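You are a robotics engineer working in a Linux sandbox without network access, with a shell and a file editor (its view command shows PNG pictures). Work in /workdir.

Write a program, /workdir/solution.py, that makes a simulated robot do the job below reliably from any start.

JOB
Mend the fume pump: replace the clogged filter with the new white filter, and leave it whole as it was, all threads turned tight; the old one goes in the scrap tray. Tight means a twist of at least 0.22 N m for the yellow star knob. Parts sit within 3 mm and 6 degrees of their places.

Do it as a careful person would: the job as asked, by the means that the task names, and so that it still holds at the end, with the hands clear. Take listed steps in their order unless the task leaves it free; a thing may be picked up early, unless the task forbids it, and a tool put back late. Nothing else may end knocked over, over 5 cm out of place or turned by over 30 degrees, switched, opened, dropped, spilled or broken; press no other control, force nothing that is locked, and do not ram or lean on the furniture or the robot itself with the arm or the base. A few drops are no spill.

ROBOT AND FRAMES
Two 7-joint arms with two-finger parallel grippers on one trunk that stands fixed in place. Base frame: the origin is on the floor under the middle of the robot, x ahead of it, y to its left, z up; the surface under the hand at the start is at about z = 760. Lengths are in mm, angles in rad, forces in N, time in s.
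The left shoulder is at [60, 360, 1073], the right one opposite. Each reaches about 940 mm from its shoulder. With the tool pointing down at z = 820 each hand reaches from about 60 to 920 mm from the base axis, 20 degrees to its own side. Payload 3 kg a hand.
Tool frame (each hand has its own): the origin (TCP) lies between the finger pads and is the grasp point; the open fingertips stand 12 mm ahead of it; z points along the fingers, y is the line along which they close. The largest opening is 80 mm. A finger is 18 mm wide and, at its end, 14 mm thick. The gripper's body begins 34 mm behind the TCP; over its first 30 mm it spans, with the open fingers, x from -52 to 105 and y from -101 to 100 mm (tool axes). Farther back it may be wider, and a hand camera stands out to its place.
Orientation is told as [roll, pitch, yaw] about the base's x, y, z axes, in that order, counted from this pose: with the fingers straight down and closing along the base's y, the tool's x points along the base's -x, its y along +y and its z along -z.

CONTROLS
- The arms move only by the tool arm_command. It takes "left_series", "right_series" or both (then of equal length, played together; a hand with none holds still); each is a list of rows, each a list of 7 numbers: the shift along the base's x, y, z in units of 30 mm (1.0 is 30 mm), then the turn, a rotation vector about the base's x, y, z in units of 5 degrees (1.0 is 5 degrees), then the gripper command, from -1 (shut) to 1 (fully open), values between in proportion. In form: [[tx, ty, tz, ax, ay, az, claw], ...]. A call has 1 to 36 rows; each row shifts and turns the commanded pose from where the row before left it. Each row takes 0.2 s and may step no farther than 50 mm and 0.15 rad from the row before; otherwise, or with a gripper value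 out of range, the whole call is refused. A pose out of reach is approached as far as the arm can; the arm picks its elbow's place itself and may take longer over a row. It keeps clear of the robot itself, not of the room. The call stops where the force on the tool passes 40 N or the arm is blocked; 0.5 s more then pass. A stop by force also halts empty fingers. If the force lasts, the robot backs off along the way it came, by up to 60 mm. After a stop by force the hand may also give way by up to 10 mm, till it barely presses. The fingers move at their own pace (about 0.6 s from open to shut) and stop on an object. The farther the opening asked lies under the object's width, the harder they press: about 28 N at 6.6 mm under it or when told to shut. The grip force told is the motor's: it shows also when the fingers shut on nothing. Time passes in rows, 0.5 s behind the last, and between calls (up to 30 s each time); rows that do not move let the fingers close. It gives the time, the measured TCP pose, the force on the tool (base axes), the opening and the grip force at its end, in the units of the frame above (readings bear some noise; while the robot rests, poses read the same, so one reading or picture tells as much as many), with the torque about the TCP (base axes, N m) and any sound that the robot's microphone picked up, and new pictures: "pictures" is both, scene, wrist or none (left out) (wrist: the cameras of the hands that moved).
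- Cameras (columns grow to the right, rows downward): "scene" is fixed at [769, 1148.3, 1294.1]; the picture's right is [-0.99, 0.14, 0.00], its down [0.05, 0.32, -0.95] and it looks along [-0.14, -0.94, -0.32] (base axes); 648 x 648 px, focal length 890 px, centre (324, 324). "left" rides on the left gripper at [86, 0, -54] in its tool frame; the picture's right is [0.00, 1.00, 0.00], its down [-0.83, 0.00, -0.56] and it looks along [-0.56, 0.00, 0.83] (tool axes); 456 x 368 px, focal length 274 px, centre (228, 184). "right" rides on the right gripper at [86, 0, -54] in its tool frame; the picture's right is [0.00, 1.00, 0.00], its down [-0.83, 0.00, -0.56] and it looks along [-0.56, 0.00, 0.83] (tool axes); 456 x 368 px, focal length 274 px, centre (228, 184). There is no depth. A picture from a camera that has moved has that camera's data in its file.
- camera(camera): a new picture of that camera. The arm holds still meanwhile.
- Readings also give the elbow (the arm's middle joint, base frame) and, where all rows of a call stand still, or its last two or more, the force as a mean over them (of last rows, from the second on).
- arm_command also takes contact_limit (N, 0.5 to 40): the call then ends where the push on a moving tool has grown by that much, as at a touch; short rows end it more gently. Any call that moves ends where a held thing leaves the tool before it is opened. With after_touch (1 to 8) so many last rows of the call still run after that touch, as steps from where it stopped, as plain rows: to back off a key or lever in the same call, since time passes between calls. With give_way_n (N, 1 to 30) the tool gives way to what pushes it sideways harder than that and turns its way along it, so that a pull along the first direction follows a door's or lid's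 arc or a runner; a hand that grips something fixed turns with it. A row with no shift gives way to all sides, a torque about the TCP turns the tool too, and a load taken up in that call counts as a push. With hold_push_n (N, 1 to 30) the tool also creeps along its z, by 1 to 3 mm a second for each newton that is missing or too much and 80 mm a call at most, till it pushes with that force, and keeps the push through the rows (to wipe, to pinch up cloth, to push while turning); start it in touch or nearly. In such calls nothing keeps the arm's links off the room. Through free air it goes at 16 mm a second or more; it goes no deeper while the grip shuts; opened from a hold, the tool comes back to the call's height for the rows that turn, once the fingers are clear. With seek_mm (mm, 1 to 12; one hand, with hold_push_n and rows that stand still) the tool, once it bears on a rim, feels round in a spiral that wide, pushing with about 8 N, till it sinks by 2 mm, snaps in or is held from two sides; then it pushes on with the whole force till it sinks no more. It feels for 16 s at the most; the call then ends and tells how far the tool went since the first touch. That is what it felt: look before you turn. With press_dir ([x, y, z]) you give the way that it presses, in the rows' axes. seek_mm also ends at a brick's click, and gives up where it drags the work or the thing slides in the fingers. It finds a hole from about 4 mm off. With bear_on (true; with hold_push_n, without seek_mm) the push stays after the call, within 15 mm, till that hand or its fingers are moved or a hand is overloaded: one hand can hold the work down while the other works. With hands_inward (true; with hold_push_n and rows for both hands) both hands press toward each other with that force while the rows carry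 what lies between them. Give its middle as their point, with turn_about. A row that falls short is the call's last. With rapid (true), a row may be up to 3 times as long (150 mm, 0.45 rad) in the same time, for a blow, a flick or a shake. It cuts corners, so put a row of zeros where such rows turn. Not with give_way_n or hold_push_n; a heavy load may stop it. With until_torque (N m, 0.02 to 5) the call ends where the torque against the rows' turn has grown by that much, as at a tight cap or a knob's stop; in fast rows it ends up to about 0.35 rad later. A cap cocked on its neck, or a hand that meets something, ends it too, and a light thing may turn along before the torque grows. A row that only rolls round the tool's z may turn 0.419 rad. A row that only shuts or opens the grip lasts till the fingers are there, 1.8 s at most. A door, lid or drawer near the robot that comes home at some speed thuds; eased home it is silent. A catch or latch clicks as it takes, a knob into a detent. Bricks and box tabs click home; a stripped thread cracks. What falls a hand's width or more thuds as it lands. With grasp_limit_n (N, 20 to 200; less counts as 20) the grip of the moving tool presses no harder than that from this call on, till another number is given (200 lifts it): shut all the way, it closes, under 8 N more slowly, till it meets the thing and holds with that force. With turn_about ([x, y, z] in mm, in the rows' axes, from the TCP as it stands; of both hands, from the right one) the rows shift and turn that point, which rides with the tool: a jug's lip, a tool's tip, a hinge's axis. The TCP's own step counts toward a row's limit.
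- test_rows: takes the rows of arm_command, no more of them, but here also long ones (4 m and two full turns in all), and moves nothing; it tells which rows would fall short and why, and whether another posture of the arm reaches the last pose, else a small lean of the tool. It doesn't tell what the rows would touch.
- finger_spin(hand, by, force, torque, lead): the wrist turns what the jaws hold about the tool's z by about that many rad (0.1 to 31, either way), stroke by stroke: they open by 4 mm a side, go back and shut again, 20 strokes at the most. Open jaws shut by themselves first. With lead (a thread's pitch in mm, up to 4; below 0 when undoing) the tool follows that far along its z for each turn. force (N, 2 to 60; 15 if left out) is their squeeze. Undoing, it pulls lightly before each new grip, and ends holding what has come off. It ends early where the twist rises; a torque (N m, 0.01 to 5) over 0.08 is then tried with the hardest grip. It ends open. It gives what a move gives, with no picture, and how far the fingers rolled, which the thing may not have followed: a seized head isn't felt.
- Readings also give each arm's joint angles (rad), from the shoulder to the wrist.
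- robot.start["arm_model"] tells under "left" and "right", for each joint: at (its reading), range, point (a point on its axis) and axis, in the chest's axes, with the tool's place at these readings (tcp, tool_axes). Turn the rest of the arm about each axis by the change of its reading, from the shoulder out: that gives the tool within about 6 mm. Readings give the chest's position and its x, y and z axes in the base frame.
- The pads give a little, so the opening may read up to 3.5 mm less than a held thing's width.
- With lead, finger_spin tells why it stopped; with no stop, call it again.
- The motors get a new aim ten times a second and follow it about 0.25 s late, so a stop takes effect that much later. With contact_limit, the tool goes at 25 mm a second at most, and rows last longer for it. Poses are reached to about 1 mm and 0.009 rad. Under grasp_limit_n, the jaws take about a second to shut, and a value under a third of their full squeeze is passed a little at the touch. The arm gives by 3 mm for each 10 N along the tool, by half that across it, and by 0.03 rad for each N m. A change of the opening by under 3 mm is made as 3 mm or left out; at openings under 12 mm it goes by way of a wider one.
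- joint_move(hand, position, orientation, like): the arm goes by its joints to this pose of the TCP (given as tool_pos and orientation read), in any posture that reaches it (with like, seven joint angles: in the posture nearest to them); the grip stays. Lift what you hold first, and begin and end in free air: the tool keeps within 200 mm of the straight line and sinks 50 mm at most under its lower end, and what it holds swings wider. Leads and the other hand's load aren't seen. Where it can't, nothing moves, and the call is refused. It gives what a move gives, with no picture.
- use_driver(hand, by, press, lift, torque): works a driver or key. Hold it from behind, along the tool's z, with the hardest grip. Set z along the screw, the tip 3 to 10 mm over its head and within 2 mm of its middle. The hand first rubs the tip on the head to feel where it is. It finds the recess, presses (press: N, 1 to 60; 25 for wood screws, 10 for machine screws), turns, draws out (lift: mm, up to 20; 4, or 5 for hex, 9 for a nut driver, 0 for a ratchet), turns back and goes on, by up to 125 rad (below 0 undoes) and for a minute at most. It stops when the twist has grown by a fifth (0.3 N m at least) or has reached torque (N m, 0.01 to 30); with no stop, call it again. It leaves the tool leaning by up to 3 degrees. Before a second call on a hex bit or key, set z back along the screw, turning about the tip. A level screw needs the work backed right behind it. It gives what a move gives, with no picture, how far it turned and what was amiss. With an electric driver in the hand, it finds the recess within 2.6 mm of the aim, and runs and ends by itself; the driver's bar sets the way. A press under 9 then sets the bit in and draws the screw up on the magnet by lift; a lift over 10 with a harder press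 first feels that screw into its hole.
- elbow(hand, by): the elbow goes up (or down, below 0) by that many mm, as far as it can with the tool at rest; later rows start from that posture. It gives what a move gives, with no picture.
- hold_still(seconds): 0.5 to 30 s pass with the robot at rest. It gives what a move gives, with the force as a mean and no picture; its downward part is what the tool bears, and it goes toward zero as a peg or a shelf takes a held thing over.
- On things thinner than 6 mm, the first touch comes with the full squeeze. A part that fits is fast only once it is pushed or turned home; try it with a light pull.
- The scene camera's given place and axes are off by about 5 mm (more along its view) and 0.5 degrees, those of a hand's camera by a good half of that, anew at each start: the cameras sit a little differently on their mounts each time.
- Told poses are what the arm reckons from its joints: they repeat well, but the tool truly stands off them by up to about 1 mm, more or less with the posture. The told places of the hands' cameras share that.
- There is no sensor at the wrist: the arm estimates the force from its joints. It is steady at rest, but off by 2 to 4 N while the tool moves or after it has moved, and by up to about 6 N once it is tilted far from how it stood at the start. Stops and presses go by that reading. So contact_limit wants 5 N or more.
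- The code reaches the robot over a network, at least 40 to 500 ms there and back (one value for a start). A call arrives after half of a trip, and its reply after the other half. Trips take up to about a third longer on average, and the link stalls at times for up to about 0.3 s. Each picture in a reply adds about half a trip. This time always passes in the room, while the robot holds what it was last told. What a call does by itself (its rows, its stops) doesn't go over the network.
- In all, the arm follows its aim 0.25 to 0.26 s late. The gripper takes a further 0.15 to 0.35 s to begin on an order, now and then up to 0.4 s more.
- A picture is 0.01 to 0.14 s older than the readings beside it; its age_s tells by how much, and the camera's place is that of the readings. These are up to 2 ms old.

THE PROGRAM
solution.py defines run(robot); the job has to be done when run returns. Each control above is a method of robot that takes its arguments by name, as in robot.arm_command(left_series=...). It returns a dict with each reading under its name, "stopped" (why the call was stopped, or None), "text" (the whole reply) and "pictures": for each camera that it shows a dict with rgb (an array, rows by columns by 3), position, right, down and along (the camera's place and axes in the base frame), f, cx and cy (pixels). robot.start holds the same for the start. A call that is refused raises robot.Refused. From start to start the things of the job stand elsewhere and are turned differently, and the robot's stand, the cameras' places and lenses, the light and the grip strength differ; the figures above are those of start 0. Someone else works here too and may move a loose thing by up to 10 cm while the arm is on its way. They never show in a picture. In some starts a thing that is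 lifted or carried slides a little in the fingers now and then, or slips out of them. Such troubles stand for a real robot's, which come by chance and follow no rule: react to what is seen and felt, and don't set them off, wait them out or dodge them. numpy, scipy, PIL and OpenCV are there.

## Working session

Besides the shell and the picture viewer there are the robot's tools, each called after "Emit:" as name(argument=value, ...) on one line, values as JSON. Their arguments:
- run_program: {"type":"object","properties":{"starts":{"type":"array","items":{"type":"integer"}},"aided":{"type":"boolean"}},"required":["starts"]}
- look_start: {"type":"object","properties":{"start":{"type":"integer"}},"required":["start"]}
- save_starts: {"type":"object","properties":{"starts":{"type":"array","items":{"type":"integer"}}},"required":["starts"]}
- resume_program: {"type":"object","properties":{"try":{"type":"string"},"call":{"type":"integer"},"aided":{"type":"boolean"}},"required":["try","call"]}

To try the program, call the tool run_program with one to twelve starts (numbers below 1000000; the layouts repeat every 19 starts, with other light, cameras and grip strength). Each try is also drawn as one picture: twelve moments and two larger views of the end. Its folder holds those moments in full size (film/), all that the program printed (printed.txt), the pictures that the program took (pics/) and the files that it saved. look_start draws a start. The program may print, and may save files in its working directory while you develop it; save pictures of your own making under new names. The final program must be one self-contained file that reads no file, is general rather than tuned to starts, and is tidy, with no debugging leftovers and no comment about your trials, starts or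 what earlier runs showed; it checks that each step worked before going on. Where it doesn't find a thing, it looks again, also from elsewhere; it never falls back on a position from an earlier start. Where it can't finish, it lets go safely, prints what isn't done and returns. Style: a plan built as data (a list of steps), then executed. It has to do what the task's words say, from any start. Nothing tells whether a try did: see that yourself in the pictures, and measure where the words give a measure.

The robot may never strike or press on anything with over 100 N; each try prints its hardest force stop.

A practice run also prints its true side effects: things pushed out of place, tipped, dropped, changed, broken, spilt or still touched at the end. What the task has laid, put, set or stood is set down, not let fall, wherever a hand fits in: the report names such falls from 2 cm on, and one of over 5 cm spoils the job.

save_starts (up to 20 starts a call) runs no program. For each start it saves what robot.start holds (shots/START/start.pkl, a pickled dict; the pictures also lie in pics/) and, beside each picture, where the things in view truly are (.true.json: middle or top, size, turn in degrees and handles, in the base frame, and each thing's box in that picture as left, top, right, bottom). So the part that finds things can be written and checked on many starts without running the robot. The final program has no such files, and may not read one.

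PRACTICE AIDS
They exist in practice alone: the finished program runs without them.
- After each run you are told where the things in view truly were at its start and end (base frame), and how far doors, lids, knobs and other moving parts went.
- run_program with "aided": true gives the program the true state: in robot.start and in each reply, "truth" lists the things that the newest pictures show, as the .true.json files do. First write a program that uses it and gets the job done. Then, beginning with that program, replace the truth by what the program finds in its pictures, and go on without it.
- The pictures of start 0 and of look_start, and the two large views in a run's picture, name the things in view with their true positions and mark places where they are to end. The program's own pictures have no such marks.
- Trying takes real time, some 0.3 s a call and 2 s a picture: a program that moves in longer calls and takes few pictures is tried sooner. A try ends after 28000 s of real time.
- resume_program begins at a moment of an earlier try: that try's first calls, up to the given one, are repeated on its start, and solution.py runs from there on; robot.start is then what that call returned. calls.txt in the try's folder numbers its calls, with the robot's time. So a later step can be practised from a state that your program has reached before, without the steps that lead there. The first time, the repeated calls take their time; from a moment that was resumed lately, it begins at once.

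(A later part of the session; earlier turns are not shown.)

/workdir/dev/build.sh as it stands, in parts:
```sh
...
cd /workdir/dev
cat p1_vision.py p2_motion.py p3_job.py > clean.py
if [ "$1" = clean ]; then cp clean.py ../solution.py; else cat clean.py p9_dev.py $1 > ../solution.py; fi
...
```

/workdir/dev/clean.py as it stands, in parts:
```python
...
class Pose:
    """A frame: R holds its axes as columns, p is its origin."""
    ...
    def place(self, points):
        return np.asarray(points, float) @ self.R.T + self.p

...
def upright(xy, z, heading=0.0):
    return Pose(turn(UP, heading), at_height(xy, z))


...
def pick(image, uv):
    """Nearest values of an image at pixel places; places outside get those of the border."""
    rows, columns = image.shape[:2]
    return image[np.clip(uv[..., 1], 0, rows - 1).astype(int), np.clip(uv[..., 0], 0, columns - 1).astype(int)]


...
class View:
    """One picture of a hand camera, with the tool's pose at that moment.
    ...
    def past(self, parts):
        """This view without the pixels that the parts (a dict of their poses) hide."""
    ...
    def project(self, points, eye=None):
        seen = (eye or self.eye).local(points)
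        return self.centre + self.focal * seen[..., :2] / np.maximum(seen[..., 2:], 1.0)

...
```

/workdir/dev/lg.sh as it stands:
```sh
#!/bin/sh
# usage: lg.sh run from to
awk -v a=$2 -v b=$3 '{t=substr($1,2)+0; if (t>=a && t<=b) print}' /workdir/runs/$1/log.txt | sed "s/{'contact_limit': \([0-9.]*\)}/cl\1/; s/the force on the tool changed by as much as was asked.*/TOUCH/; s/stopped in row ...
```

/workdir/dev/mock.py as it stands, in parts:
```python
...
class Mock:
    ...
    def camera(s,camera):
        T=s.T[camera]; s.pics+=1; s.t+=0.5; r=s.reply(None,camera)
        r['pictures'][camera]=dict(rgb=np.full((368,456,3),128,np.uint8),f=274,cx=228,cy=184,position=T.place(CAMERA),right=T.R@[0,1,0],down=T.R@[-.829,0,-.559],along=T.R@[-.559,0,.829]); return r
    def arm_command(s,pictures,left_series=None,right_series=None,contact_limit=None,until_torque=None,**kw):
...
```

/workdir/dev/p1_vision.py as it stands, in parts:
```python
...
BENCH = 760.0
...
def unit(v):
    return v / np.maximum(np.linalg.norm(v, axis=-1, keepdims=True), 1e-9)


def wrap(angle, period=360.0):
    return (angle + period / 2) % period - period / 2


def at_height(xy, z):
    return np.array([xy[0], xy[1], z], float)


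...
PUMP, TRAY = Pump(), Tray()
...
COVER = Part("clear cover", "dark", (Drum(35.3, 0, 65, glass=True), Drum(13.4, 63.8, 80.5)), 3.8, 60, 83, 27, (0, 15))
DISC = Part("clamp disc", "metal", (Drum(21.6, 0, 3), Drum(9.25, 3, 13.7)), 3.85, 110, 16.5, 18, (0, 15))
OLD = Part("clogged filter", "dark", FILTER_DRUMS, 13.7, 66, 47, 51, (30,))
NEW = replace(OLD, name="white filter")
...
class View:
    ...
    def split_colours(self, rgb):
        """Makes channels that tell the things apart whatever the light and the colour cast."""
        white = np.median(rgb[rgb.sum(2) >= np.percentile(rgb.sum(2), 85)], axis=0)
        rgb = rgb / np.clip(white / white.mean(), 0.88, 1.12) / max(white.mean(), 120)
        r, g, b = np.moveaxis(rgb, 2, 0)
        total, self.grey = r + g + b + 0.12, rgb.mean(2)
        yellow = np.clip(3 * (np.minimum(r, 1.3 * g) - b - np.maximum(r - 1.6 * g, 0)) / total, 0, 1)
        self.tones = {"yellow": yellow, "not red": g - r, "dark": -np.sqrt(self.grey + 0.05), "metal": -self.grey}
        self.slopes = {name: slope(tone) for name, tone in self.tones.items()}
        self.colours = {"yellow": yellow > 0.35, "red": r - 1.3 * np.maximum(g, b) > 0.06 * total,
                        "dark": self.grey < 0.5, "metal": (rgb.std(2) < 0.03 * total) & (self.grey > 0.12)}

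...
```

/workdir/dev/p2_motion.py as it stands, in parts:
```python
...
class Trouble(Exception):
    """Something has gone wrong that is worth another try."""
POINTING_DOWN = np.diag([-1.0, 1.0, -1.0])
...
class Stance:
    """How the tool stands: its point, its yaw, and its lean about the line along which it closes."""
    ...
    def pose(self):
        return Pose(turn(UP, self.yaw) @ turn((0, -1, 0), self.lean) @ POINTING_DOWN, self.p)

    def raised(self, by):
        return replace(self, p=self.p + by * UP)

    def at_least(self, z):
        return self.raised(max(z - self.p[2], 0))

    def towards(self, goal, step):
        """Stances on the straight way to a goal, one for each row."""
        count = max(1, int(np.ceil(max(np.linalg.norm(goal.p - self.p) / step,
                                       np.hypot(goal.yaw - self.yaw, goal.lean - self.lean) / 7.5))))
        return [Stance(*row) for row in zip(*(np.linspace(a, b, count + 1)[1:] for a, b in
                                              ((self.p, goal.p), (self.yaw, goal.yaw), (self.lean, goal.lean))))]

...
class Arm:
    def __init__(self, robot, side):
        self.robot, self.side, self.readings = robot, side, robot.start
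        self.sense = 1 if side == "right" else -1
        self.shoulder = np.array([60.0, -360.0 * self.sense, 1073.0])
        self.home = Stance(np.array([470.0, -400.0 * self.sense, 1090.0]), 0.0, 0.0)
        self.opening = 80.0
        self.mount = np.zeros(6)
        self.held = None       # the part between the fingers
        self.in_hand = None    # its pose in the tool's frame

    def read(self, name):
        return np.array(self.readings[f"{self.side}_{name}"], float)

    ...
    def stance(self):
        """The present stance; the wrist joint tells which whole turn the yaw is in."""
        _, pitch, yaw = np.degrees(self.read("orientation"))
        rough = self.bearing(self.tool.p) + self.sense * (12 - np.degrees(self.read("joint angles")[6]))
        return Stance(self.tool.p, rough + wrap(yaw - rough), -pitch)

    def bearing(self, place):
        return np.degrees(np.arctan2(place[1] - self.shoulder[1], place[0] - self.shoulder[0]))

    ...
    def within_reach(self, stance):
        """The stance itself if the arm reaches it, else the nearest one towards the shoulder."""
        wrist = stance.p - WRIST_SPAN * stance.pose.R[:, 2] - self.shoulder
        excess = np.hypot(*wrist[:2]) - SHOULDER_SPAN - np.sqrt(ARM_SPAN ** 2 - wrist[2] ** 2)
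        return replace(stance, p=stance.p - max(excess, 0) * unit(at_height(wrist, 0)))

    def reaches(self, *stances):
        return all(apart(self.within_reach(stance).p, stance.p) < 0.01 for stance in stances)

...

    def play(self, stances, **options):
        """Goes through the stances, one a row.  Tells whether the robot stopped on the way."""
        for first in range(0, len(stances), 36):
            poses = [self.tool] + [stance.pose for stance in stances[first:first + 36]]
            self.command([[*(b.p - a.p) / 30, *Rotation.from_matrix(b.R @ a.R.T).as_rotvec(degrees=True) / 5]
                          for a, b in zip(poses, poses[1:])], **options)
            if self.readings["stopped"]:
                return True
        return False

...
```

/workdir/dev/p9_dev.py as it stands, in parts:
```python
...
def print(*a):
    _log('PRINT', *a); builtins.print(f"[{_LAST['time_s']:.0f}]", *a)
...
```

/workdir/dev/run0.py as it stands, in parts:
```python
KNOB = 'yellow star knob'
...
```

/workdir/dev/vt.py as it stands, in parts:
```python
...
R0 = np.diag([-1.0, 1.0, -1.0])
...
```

View /workdir/tmp/z.png

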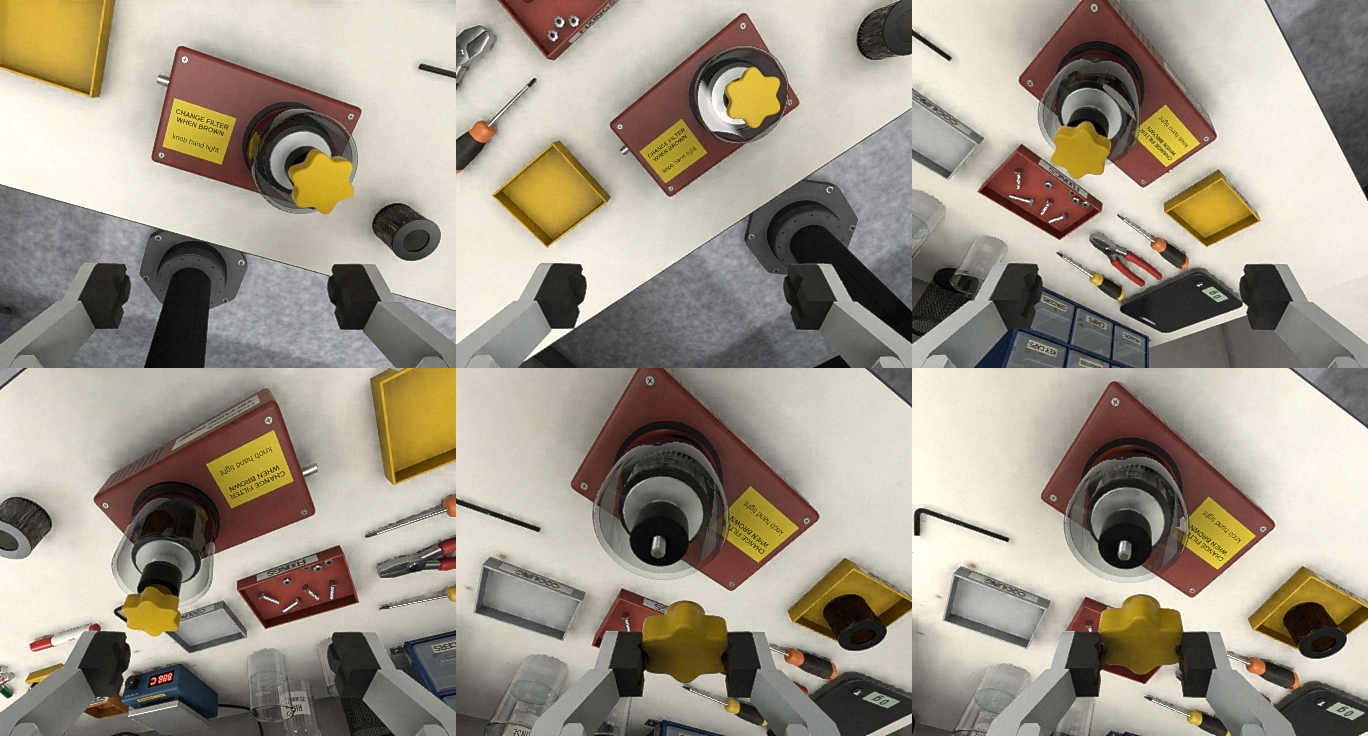

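```bash
cd /workdir/dev; cat > pk.py <<'EOF'
import pickle
from vt import *
def load(run):
    return pickle.load(open(f'/workdir/runs/{run}/pics.pkl','rb'))
THINGS = {t.name: t for t in (PUMP, TRAY, KNOB, COVER, DISC, OLD, NEW)}
def pview(e, mount=None):
    p = dict(e['picture']); p['rgb'] = cv2.imdecode(np.frombuffer(p['rgb'], np.uint8), 1)
    tool = Pose(Rotation.from_euler('xyz', e['orientation']).as_matrix() @ R0, np.array(e['tool_pos'], float))
    v = View(p, tool, e['finger_gap'], e['mount'] if mount is None else mount); v.rgb = p['rgb']
    v.where = {THINGS[k]: Pose(*x) for k, x in e['where'].items()}
    v.parts = {k: x for k, x in v.where.items() if isinstance(k, Part)}
    v.truth = e['truth']
    return v
EOF
cat > t12.py <<'EOF'
from pk import *
P = load('008_start19')
for i in (1, 4, 2):
    v = pview(P[i], P[5+1]['mount']); pose = upright((735.5,20.5), BENCH, 0)
    w = v.past(v.parts)
    for colour, pts in PUMP.core:
        uv = w.project(pose.place(pts))
        print(i, colour, pick(w.clear, uv), pick(w.colours[colour], uv).astype(int), pick(v.rgb, uv)[:4].tolist())
EOF
OMP_NUM_THREADS=1 python3 t12.py
```

```text
1 yellow [1 1 1 1 1 1 1 1 1] [1 1 1 1 1 1 1 1 1] [[200, 174, 54], [178, 158, 46], [216, 191, 63], [196, 171, 50]]
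1 red [1 1 1 1 1 1 0 1 1 1] [1 0 0 0 0 0 0 1 1 0] [[125, 79, 75], [136, 90, 83], [148, 98, 91], [138, 91, 85]]
4 yellow [1 1 1 1 1 1 1 1 1] [1 1 1 1 1 1 1 1 1] [[170, 149, 42], [159, 138, 41], [181, 159, 49], [176, 154, 45]]
4 red [1 1 1 1 1 1 1 1 1 1] [1 1 1 1 1 1 0 1 1 0] [[106, 65, 60], [110, 68, 62], [113, 69, 64], [120, 75, 71]]
2 yellow [1 1 1 1 1 1 1 1 1] [1 1 1 1 1 1 1 1 1] [[214, 187, 57], [186, 163, 49], [230, 205, 66], [211, 187, 56]]
2 red [1 1 1 1 1 1 1 1 1 0] [0 1 1 0 1 1 1 1 1 0] [[76, 62, 59], [130, 70, 62], [132, 71, 63], [94, 76, 72]]
```

```bash
cd /workdir/dev; ./lg.sh 008_start22 255 330 260 | grep -v "^\S* \S* pic" | cut -c1-260; tail -5 ../runs/008_start22/calls.txt
```

```text
[256.4 #114] r 14 [635.4,-208.8,831.4] [ 0. -0.2 14.5] F [0.0,0.7,-0.1] T 0.12 gap 18.7 
[257.5 #115] seek_held clamp disc [ 634.8 -209. 821.1] head -21 tilt 0.2 r=0.76 (0.4s) TRUE [635.0,-210.0,822.0] yaw -108.0 tilt 0
[259.1 #116] r 1 [635.4,-207.7,824.8] [ 0. -0.1 15. ] F [0.3,-0.2,-1.4] T 0.1 gap 18.7 
[263.0 #117] r 15 cl6.0 [635.6,-208.2,776.2] [-0.2 -0.5 14.5] F [-0.2,-0.4,-1.0] T 0.15 gap 18.5 row15 TOUCH
[264.4 #118] r 3 cl6.0 [635.6,-208.0,776.2] [-0.2 -0.6 14.5] F [0.0,0.3,-1.8] T 0.15 gap 18.0 row2 TOUCH
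[265.8 #119] r 1 [635.0,-208.1,775.9] [ 0. -0.2 14.5] F [0.5,-0.2,-2.6] T 0.13 gap 33.8 
[267.1 #120] r 2 [635.6,-207.8,820.6] [ 0. -0.2 14.5] F [0.4,0.3,-1.7] T 0.03 gap 33.8 
[268.1 #121] seek_near clamp disc [ 635. -208.5 766.9] head -21 tilt 0.0 r=0.72 (0.1s) TRUE [636.0,-209.0,767.0] yaw -98.0 tilt 0
[268.1 #121] STEP put the clogged filter in the scrap tray
[271.9 #122] r 13 [582.7,20.2,918.5] [ -0.1 -30.1 36.1] F [0.1,0.9,-1.7] T -0.04 gap 77.5 
[272.9 #123] seek_near fume pump [584.3 20.2 835.5] head 0 tilt 0.0 r=0.76 (0.0s) TRUE [585.0,57.0,836.0] yaw -90.0 tilt 0
[272.9 #123] seek_near clogged filter [583.3 21. 847.6] head 0 tilt 0.0 r=0.63 (0.0s) TRUE [585.0,21.0,848.0] yaw -90.0 tilt 0
[274.2 #124] r 1 [584.0,20.7,903.7] [ -0.1 -30. 36.1] F [1.0,0.4,-2.0] T 0.16 gap 77.5 
[276.6 #125] r 8 cl8 [583.0,21.1,872.6] [ 0.3 -30.3 36.3] F [0.8,1.1,-1.3] T 0.07 gap 77.5 
[278.6 #126] r 1 [583.1,21.1,873.1] [ 0.4 -30.4 36.2] F [0.9,1.2,1.8] T 0.01 gap 50.9 
[280.4 #127] r 19 cl10 [582.9,21.1,898.8] [ -0.1 -30. 35.9] F [1.2,0.9,-2.2] T 0.03 gap 40.8 row6 the held thing left the tool; the commanded pose is now the stopped in row 6 (right hand): the held thing left the tool; the commanded pose is now the measured on
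[280.4 #127] PRINT put the clogged filter in the scrap tray: the clogged filter has slipped out of the fingers
[282.2 #128] r 1 [583.2,21.5,898.5] [ 0.1 -30. 35.8] F [0.2,0.7,-2.1] T 0.04 gap 79.7 
[283.4 #129] r 2 [582.6,21.2,952.2] [ 0.1 -29.9 35.8] F [0.7,0.7,-2.0] T -0.06 gap 79.7 
[283.4 #129] STEP put the clogged filter in the scrap tray
[285.6 #130] r 5 [514.1,-28.9,1091.4] [-0.3 -0.3 36.3] F [0.7,-0.6,-1.3] T 0.22 gap 79.7 
[286.7 #131] seek_wide clogged filter [582.3 20.9 847.6] head -7 tilt 0.0 r=0.62 (0.4s) TRUE [584.0,20.0,848.0] yaw -94.0 tilt 0
[289.5 #132] r 7 [582.5,21.2,918.1] [ 0. -30.1 36.1] F [0.1,1.5,-1.4] T 0.01 gap 76.8 
[290.6 #133] seek_near fume pump [584. 19.9 835.5] head 0 tilt 0.0 r=0.76 (0.0s) TRUE [585.0,57.0,836.0] yaw -90.0 tilt 0
[290.6 #133] seek_near clogged filter [582.7 20.2 847.6] head -7 tilt 0.0 r=0.62 (0.1s) TRUE [584.0,20.0,848.0] yaw -94.0 tilt 0
[292.0 #134] r 1 [583.3,20.1,902.7] [ 0.1 -30.1 36. ] F [0.4,-0.3,-0.6] T 0.14 gap 76.8 
[294.6 #135] r 8 cl8 [581.7,20.2,873.5] [ 0.1 -30. 36.1] F [1.8,0.1,-0.6] T 0.23 gap 76.8 
[296.5 #136] r 1 [581.9,20.3,873.9] [ -0.1 -30. 36.1] F [1.6,-0.4,1.9] T 0.22 gap 50.4 
[301.3 #137] r 19 cl10 [582.4,19.6,966.4] [ 0.2 -29.5 36. ] F [1.1,0.9,-2.1] T 0.0 gap 49.7 
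[303.5 #138] r 7 [541.5,182.8,972.4] [ 0.1 -30.2 48. ] F [0.7,-0.6,-1.5] T 0.13 gap 49.7 
[304.5 #139] seek_near scrap tray [616.5 264.4 770. ] head 0 tilt 0.0 r=0.87 (0.0s) TRUE [615.0,265.0,770.0] yaw -90.0 tilt 0
[307.1 #140] r 12 [610.3,258.6,973.6] [ -0.3 -30. 2.4] F [0.5,0.5,-1.6] T -0.06 gap 49.7 
[307.1 #140] PRINT put the clogged filter in the scrap tray: the right hand did not get through (None)
[307.1 #140] STEP put the clogged filter in the scrap tray
[309.4 #141] r 7 [545.0,183.5,973.4] [ 0.1 -30. 47.9] F [0.9,0.3,-2.5] T 0.08 gap 49.4 
[310.4 #142] seek_near scrap tray [616.5 264.3 770. ] head -0 tilt 0.0 r=0.85 (0.0s) TRUE [615.0,265.0,770.0] yaw -90.0 tilt 0
[312.9 #143] r 12 [611.1,258.6,972.3] [ -0.1 -29.8 2. ] F [2.0,0.5,-1.4] T 0.08 gap 49.4 
[312.9 #143] PRINT put the clogged filter in the scrap tray: the right hand did not get through (None)
[312.9 #143] STEP put the clogged filter in the scrap tray
[315.3 #144] r 7 [543.9,183.9,973.5] [ 0.3 -30.3 48.1] F [1.2,-0.5,-1.8] T 0.05 gap 49.4 
[316.3 #145] seek_near scrap tray [616.4 264.3 770. ] head 0 tilt 0.0 r=0.87 (0.0s) TRUE [615.0,265.0,770.0] yaw -90.0 tilt 0
[318.8 #146] r 12 [610.8,258.6,973.1] [ -0.4 -30.1 1.9] F [0.4,1.8,-1.8] T 0.11 gap 49.0 
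[318.8 #146] PRINT put the clogged filter in the scrap tray: the right hand did not get through (None)
[318.8 #146] PRINT Not done: put the clogged filter in the scrap tray; fit the new filter; put the clamp disc back; put the cover back; screw the knob on tight; take the hands away
142 310.4 s arm_command
143 312.9 s arm_command
144 315.3 s arm_command
145 316.3 s arm_command
146 318.8 s arm_command
```

```bash
cd /workdir/dev; cp p2_motion.py p2_v1.py; cp p3_job.py p3_v1.py; python3 - <<'EOF'
import re
s = open('p2_motion.py').read()
s = s.replace("""        self.home = Stance(np.array([470.0, -400.0 * self.sense, 1090.0]), 0.0, 0.0)
        self.opening = 80.0
""", """        self.home = Stance(np.array([430.0, -480.0 * self.sense, 1090.0]), 0.0, 0.0)
        self.aim = self.tool   # the commanded pose, from which the next row counts
        self.opening = 80.0
""")
s = s.replace('''        """The present stance; the wrist joint tells which whole turn the yaw is in."""
        _, pitch, yaw = np.degrees(self.read("orientation"))
        rough = self.bearing(self.tool.p) + self.sense * (12 - np.degrees(self.read("joint angles")[6]))
        return Stance(self.tool.p, rough + wrap(yaw - rough), -pitch)
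''', '''        """The stance aimed at; the wrist joint tells which whole turn the yaw is in."""
        _, pitch, yaw = Rotation.from_matrix(self.aim.R @ POINTING_DOWN).as_euler("xyz", degrees=True)
        rough = self.bearing(self.aim.p) + self.sense * (12 - np.degrees(self.read("joint angles")[6]))
        return Stance(self.aim.p, rough + wrap(yaw - rough), -pitch)

    @property
    def load(self):
        """The pose of the held part."""
        return self.tool @ self.in_hand
''')
i = s.index("    def play(")
s = s[:i] + '''    def send(self, poses, pictures="none", **options):
        """Makes one call that goes through the poses, one a row."""
        start, goal = self.aim, poses[-1]
        rows = [[*(b.p - a.p) / 30, *Rotation.from_matrix(b.R @ a.R.T).as_rotvec(degrees=True) / 5, self.opening / 40 - 1]
                for a, b in zip([start, *poses], poses)]
        try:
            self.readings = self.robot.arm_command(**{f"{self.side}_series": np.array(rows).tolist()},
                                                   pictures=pictures, **options)
        except self.robot.Refused as refusal:
            raise Trouble(f"the robot refused a move ({refusal})") from refusal
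        self.aim = goal
        if self.stopped and "contact_limit" in options:
            way = unit(goal.p - start.p)
            self.aim = Pose(goal.R, start.p + way * (way @ (self.tool.p - start.p)))
        if self.stopped and "contact_limit" not in options or options.keys() & {"give_way_n", "hold_push_n"} \\
                or np.linalg.norm(self.aim.p - self.tool.p) > 6:
            self.aim = self.tool
        if self.has_lost_hold():
            raise Trouble(f"the {self.held.name} has slipped out of the fingers")

    @property
    def stopped(self):
        return self.readings["stopped"]

    def has_lost_hold(self):
        return self.held is not None and self.read("finger_gap") < self.held.grip_width - 7

    def play(self, stances, **options):
        """Goes through the stances, one a row, unless the robot stops on the way."""
        for first in range(0, len(stances), 36):
            self.send([stance.pose for stance in stances[first:first + 36]], **options)
            if self.stopped:
                break

    def move(self, *goals):
        """Goes through free air by way of the goals."""
        path = [self.stance]
        for goal in goals:
            path += path[-1].towards(goal, 35 if self.held else 40) + [goal]
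        path = [self.within_reach(stance) for stance in path[1:-1]]
        self.play(path)
        if self.stopped or np.linalg.norm(self.tool.p - path[-1].p) > 6:
            raise Trouble(f"the {self.side} hand did not get through")

    def feel(self, by, force=7.0, step=4.0):
        """Goes slowly up or down, but only as far as a firm touch.  Gives the height that it got."""
        start = self.stance
        for _ in range(5):
            before = self.tool.p[2]
            self.play(self.stance.towards(start.raised(by), step), contact_limit=force)
            if not self.stopped or abs(self.tool.p[2] - before) < 1.5 or abs(start.p[2] + by - self.tool.p[2]) < 7:
                break
        return self.tool.p[2] - start.p[2]

    def twist(self, by, rate=23.0, **options):
        """Turns about the upright through the tool point.  Gives the angle that it got round."""
        start = self.stance
        start, rate = (replace(start, lean=0.0), rate) if abs(start.lean) < 1.5 else (start, min(rate, 7.5))
        angles = np.linspace(0, by, 1 + int(np.ceil(abs(by) / rate)))
        self.play([replace(start, yaw=start.yaw + angle) for angle in angles], **options)
        return self.stance.yaw - start.yaw

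    def jaws(self, opening):
        self.opening = min(opening, 80.0)
        self.send([self.aim])

    def look(self):
        self.send([self.aim], pictures="wrist")
        return View(self.readings["pictures"][self.side], self.tool, self.read("finger_gap"), self.mount)
'''
open('p2_motion.py','w').write(s)
s = open('p1_vision.py').read()
s = s.replace('"red": r - 1.3 * np.maximum(g, b) > 0.06 * total', '"red": r - 1.15 * np.maximum(g, b) > 0.04 * total')
open('p1_vision.py','w').write(s)
EOF
cat > e7.py <<'EOF'
import traceback
np.set_printoptions(suppress=True, precision=1, linewidth=200)
def run(robot):
    import sys
    old = sys.stdout; sys.stdout = open('log.txt', 'w')
    try: go(robot)
    except Exception: print(traceback.format_exc())
    finally: sys.stdout.close(); sys.stdout = old
def survey(robot):
    L, R = Arm(robot, 'left'), Arm(robot, 'right')
    L.move(L.home); R.move(R.home); L.readings = R.readings
    def test(arm, st):
        path = [arm.stance, st.at_least(1000), st]
        mid = Stance((path[0].p + path[1].p) / 2, (path[0].yaw + path[1].yaw) / 2, st.lean / 2); path.insert(1, mid)
        P = [x.pose for x in path]
        rows = [[*(b.p - a.p) / 30, *Rotation.from_matrix(b.R @ a.R.T).as_rotvec(degrees=True) / 5, 1] for a, b in zip(P, P[1:])]
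        r = robot.test_rows(**{arm.side + '_series': np.array(rows).tolist()})
        return r['text']
    print(test(R, Stance(np.array([615, 265, 865.]), 2, 30)))
    for arm in (R, L):
      for lean in (0, 15, 30):
        for xy in ((585, 20), (785, 20), (785, -80), (615, 265), (815, 265), (490, -100), (600, -430), (850, -300)):
            if arm is L and xy[1] < -110: continue
            for z in (810, 925):
                p = at_height(xy, z); line = ''; why = set()
                for d in range(-70, 171, 30):
                    st = Stance(p, arm.bearing(p) + arm.sense * d, lean)
                    mine = arm.reaches(st, st.at_least(1000))
                    if not mine: line += ' '; continue
                    t = test(arm, st); ok = 'every row is in reach' in t
                    line += '.' if ok else 'X'
                    if not ok and len(why) < 1: why.add(t[:260].replace('\n', ' '))
                print(arm.side, lean, xy, z, f'[{line}]', *why, flush=True)
def go(robot):
    truth = {t['name']: t for t in robot.start['truth']}
    K = np.array(truth[KNOB.name]['centre'], float)
    if K[0] == 585: return survey(robot)
    arm = Arm(robot, 'right')
    def S(tag):
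        print(f"[{arm.readings['time_s']:.1f}] {tag} p={arm.tool.p} yaw={arm.stance.yaw:.1f} meas {np.degrees(arm.read('orientation'))} F={arm.read('force')} Tz={arm.read('ft_torque')[2]} gap={arm.read('finger_gap')} {(arm.stopped or '')[:70]}")
    def T():
        r = robot.camera(camera='right'); truth.update({t['name']: t for t in r['truth']}); t = truth[KNOB.name]; p = truth[PUMP.name]
        print('     true', t['centre'], t['yaw'], t['tilt'], p['centre'], p['yaw'], p['tilt'])
    low = -30.
    G = Stance(np.array([K[0] + 0.7, K[1] - 0.5, 918.]), low, 0)
    arm.opening = 58; arm.move(G.raised(60)); arm.move(G); arm.jaws(0); S('grip'); T()
    for trial, (kw, rate) in enumerate([(dict(give_way_n=2), 23), ({}, 23), (dict(give_way_n=3), 7.5), ({}, 7.5), (dict(give_way_n=2), 23)]):
        print('== trial', kw, rate)
        arm.twist(low + 200 - arm.stance.yaw, give_way_n=2); S('undo')
        arm.jaws(48); arm.move(replace(arm.stance, lean=0)); arm.twist(60); arm.jaws(0); S('grip')
        for k in range(6):
            arm.twist(low - arm.stance.yaw, rate, until_torque=0.3, **kw); S('stroke')
            if arm.read('ft_torque')[2] > 0.15 or not arm.stopped: break
        T()
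        for k in range(4):
            arm.twist(-3); S('step')
        T()
        arm.jaws(48); S('open'); y = arm.stance.yaw; arm.move(replace(arm.stance, lean=0)); arm.twist(-60 * np.floor((y - low) / 60)); arm.jaws(0)
EOF
cat p1_vision.py p2_motion.py e7.py > ../solution.py
```

```text
(no output)
```

Emit:
run_program(starts=[19,1,12,3], aided=true)

```text
start 19: the program ran to its end; ended at 130 s after 86 calls; force stops 0; side effects: pump body was pushed out of place; picture: runs/011_start19/film.png
truly, at the start (base frame, mm): white filter middle [681.0, -156.0, 782.0], turned 121.0 degrees; clamp disc middle [735.0, 20.0, 877.0], turned -90.0 degrees; clear cover middle [735.0, 20.0, 861.0], turned -90.0 degrees; yellow star knob middle [735.0, 20.0, 912.0], turned -90.0 degrees; clogged filter middle [735.0, 20.0, 848.0], turned -90.0 degrees; scrap tray top [765.0, 265.0, 762.0], turned -90.0 degrees
truly, at the end (base frame, mm): white filter middle [681.0, -156.0, 782.0], turned 121.0 degrees; clamp disc middle [712.0, -21.0, 877.0], turned -164.0 degrees; clear cover middle [712.0, -21.0, 860.0], turned -164.0 degrees; yellow star knob middle [712.0, -22.0, 912.0], turned 119.0 degrees; clogged filter middle [712.0, -21.0, 848.0], turned -164.0 degrees; scrap tray top [765.0, 265.0, 762.0], turned -90.0 degrees; fume pump middle [747.0, -11.0, 836.0], turned -164.0 degrees; nut middle [908.0, 72.0, 765.0], turned -30.0 degrees; bolt middle [928.0, 38.0, 768.0], turned 28.0 degrees; nut middle [893.0, 103.0, 765.0], turned -50.0 degrees; hex key middle [865.0, -140.0, 762.0], turned -85.0 degrees; nut middle [902.0, 116.0, 765.0], turned -70.0 degrees; fixings tray middle [930.0, 80.0, 769.0], turned -90.0 degrees; nut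 middle [897.0, 131.0, 765.0], turned -90.0 degrees; cooling tray middle [950.0, -80.0, 768.0], turned -90.0 degrees; bolt middle [944.0, 95.0, 768.0], turned 13.0 degrees

start 1: the program ran to its end; ended at 146 s after 89 calls; force stops 1, the hardest at 40 N; side effects: none; picture: runs/011_start1/film.png
truly, at the start (base frame, mm): white filter middle [564.0, -106.0, 782.0], turned 4.0 degrees; clamp disc middle [635.0, 20.0, 877.0], turned -90.0 degrees; clear cover middle [635.0, 20.0, 861.0], turned -90.0 degrees; yellow star knob middle [635.0, 20.0, 912.0], turned -90.0 degrees; clogged filter middle [635.0, 20.0, 848.0], turned -90.0 degrees; scrap tray top [665.0, 265.0, 762.0], turned -90.0 degrees; scrap tray middle [665.0, 265.0, 770.0], turned -90.0 degrees; parts scale tare button middle [784.0, 405.0, 779.0], slid to -0.0 (shut 0.0, open 2.0); cross screwdriver middle [775.0, 260.0, 772.0], turned -87.0 degrees; fume pump middle [635.0, 57.0, 836.0], turned -90.0 degrees; pliers middle [842.0, 270.0, 768.0], turned -96.0 degrees
truly, at the end (base frame, mm): white filter middle [564.0, -106.0, 782.0], turned 4.0 degrees; clamp disc middle [669.0, 38.0, 877.0], turned -90.0 degrees; clear cover middle [669.0, 38.0, 860.0], turned -91.0 degrees; yellow star knob middle [670.0, 38.0, 912.0], turned -161.0 degrees; clogged filter middle [670.0, 38.0, 848.0], turned -90.0 degrees; scrap tray top [665.0, 265.0, 762.0], turned -90.0 degrees; fume pump middle [670.0, 75.0, 836.0], turned -90.0 degrees; nut middle [808.0, 72.0, 765.0], turned -30.0 degrees; bolt middle [828.0, 38.0, 768.0], turned 28.0 degrees; nut middle [802.0, 116.0, 765.0], turned -70.0 degrees; hex key middle [765.0, -140.0, 762.0], turned -85.0 degrees;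 fixings tray middle [830.0, 80.0, 769.0], turned -90.0 degrees; bolt middle [844.0, 95.0, 768.0], turned 13.0 degrees; bolt middle [857.0, 62.0, 768.0], turned -62.0 degrees; cooling tray middle [850.0, -80.0, 768.0], turned -90.0 degrees; bolt middle [851.0, 122.0, 768.0], turned -16.0 degrees
truly, parts that move: parts scale tare button slides from 0 (shut) to 2 (open) mm: -0 at the start, -0 to -0 on the way, -0 at the end

start 12: the program ran to its end; ended at 150 s after 92 calls; force stops 0; side effects: pump body was pushed out of place; pump knob is still touched; picture: runs/011_start12/film.png
truly, at the start (base frame, mm): white filter middle [774.0, -230.0, 782.0], turned 152.0 degrees; clamp disc middle [735.0, -80.0, 877.0], turned -90.0 degrees; clear cover middle [735.0, -80.0, 861.0], turned -90.0 degrees; yellow star knob middle [735.0, -80.0, 912.0], turned -90.0 degrees; clogged filter middle [735.0, -80.0, 848.0], turned -90.0 degrees; scrap tray top [765.0, 165.0, 762.0], turned -90.0 degrees; scrap tray middle [765.0, 165.0, 770.0], turned -90.0 degrees; fume pump middle [735.0, -43.0, 836.0], turned -90.0 degrees; cross screwdriver middle [875.0, 160.0, 772.0], turned -87.0 degrees; parts scale tare button middle [884.0, 305.0, 779.0], slid to -0.0 (shut 0.0, open 2.0); sticky notes middle [1090.0, 240.0, 1125.0], turned -90.0 degrees; pliers middle [942.0, 170.0, 768.0], turned -96.0 degrees; nut middle [902.0, 16.0, 765.0], turned -70.0 degrees
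truly, at the end (base frame, mm): white filter middle [774.0, -230.0, 782.0], turned 152.0 degrees; clamp disc middle [740.0, -76.0, 877.0], turned 145.0 degrees; clear cover middle [740.0, -76.0, 860.0], turned 145.0 degrees; yellow star knob middle [740.0, -76.0, 912.0], turned 64.0 degrees; clogged filter middle [740.0, -76.0, 848.0], turned 146.0 degrees; scrap tray top [765.0, 165.0, 762.0], turned -90.0 degrees; fume pump middle [770.0, -97.0, 836.0], turned 146.0 degrees; bolt middle [928.0, -62.0, 768.0], turned 28.0 degrees; nut middle [902.0, 16.0, 765.0], turned -70.0 degrees; fixings tray middle [930.0, -20.0, 769.0], turned -90.0 degrees; hex key middle [865.0, -240.0, 762.0], turned -85.0 degrees; bolt middle [944.0, -5.0, 768.0], turned 13.0 degrees; bolt middle [957.0, -38.0, 768.0], turned -62.0 degrees; bolt middle [951.0, 22.0, 768.0], turned -16.0 degrees; cooling tray middle [950.0, -180.0, 768.0], turned -90.0 degrees; scrap tray middle [765.0, 165.0, 770.0], turned -90.0 degrees
truly, parts that move: parts scale tare button slides from 0 (shut) to 2 (open) mm: -0 at the start, -0 to -0 on the way, -0 at the end

start 3: the program ran to its end; ended at 179 s after 497 calls; force stops 0; side effects: none; picture: runs/011_start3/film.png
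truly, at the start (base frame, mm): white filter middle [489.0, -95.0, 782.0], turned 102.0 degrees; clamp disc middle [585.0, 20.0, 877.0], turned -90.0 degrees; clear cover middle [585.0, 20.0, 861.0], turned -90.0 degrees; yellow star knob middle [585.0, 20.0, 912.0], turned -90.0 degrees; clogged filter middle [585.0, 20.0, 848.0], turned -90.0 degrees; scrap tray top [615.0, 265.0, 762.0], turned -90.0 degrees; fume pump middle [585.0, 57.0, 836.0], turned -90.0 degrees; hex key middle [715.0, -140.0, 762.0], turned -85.0 degrees; scrap tray middle [615.0, 265.0, 770.0], turned -90.0 degrees; marker pen middle [715.0, -300.0, 769.0], turned -94.0 degrees; cooling tray middle [800.0, -80.0, 768.0], turned -90.0 degrees; pasted lamp board middle [780.0, -280.0, 762.0], turned -98.0 degrees; cross screwdriver middle [725.0, 260.0, 772.0], turned -87.0 degrees; reflow plate dial middle [867.0, -278.0, 785.0], turned to 0.0 degrees (shut 0.0, open 120.0); bolt middle [778.0, 38.0, 768.0], turned 28.0 degrees; nut middle [747.0, 131.0, 765.0], turned -90.0 degrees
truly, at the end (base frame, mm): white filter middle [489.0, -95.0, 782.0], turned 102.0 degrees; clamp disc middle [585.0, 20.0, 877.0], turned -90.0 degrees; clear cover middle [585.0, 20.0, 861.0], turned -90.0 degrees; yellow star knob middle [585.0, 20.0, 912.0], turned -90.0 degrees; clogged filter middle [585.0, 20.0, 848.0], turned -90.0 degrees; scrap tray top [615.0, 265.0, 762.0], turned -90.0 degrees; scrap tray middle [615.0, 265.0, 770.0], turned -90.0 degrees; parts scale tare button middle [734.0, 405.0, 779.0], slid to -0.0 (shut 0.0, open 2.0); aa battery middle [736.0, -516.0, 767.0], turned -104.0 degrees
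truly, parts that move: reflow plate dial turns from 0 (shut) to 120 (open) degrees: 0 at the start, 0 to 0 on the way, 0 at the end; parts scale tare button slides from 0 (shut) to 2 (open) mm: -0 at the start, -0 to -0 on the way, -0 at the end
```

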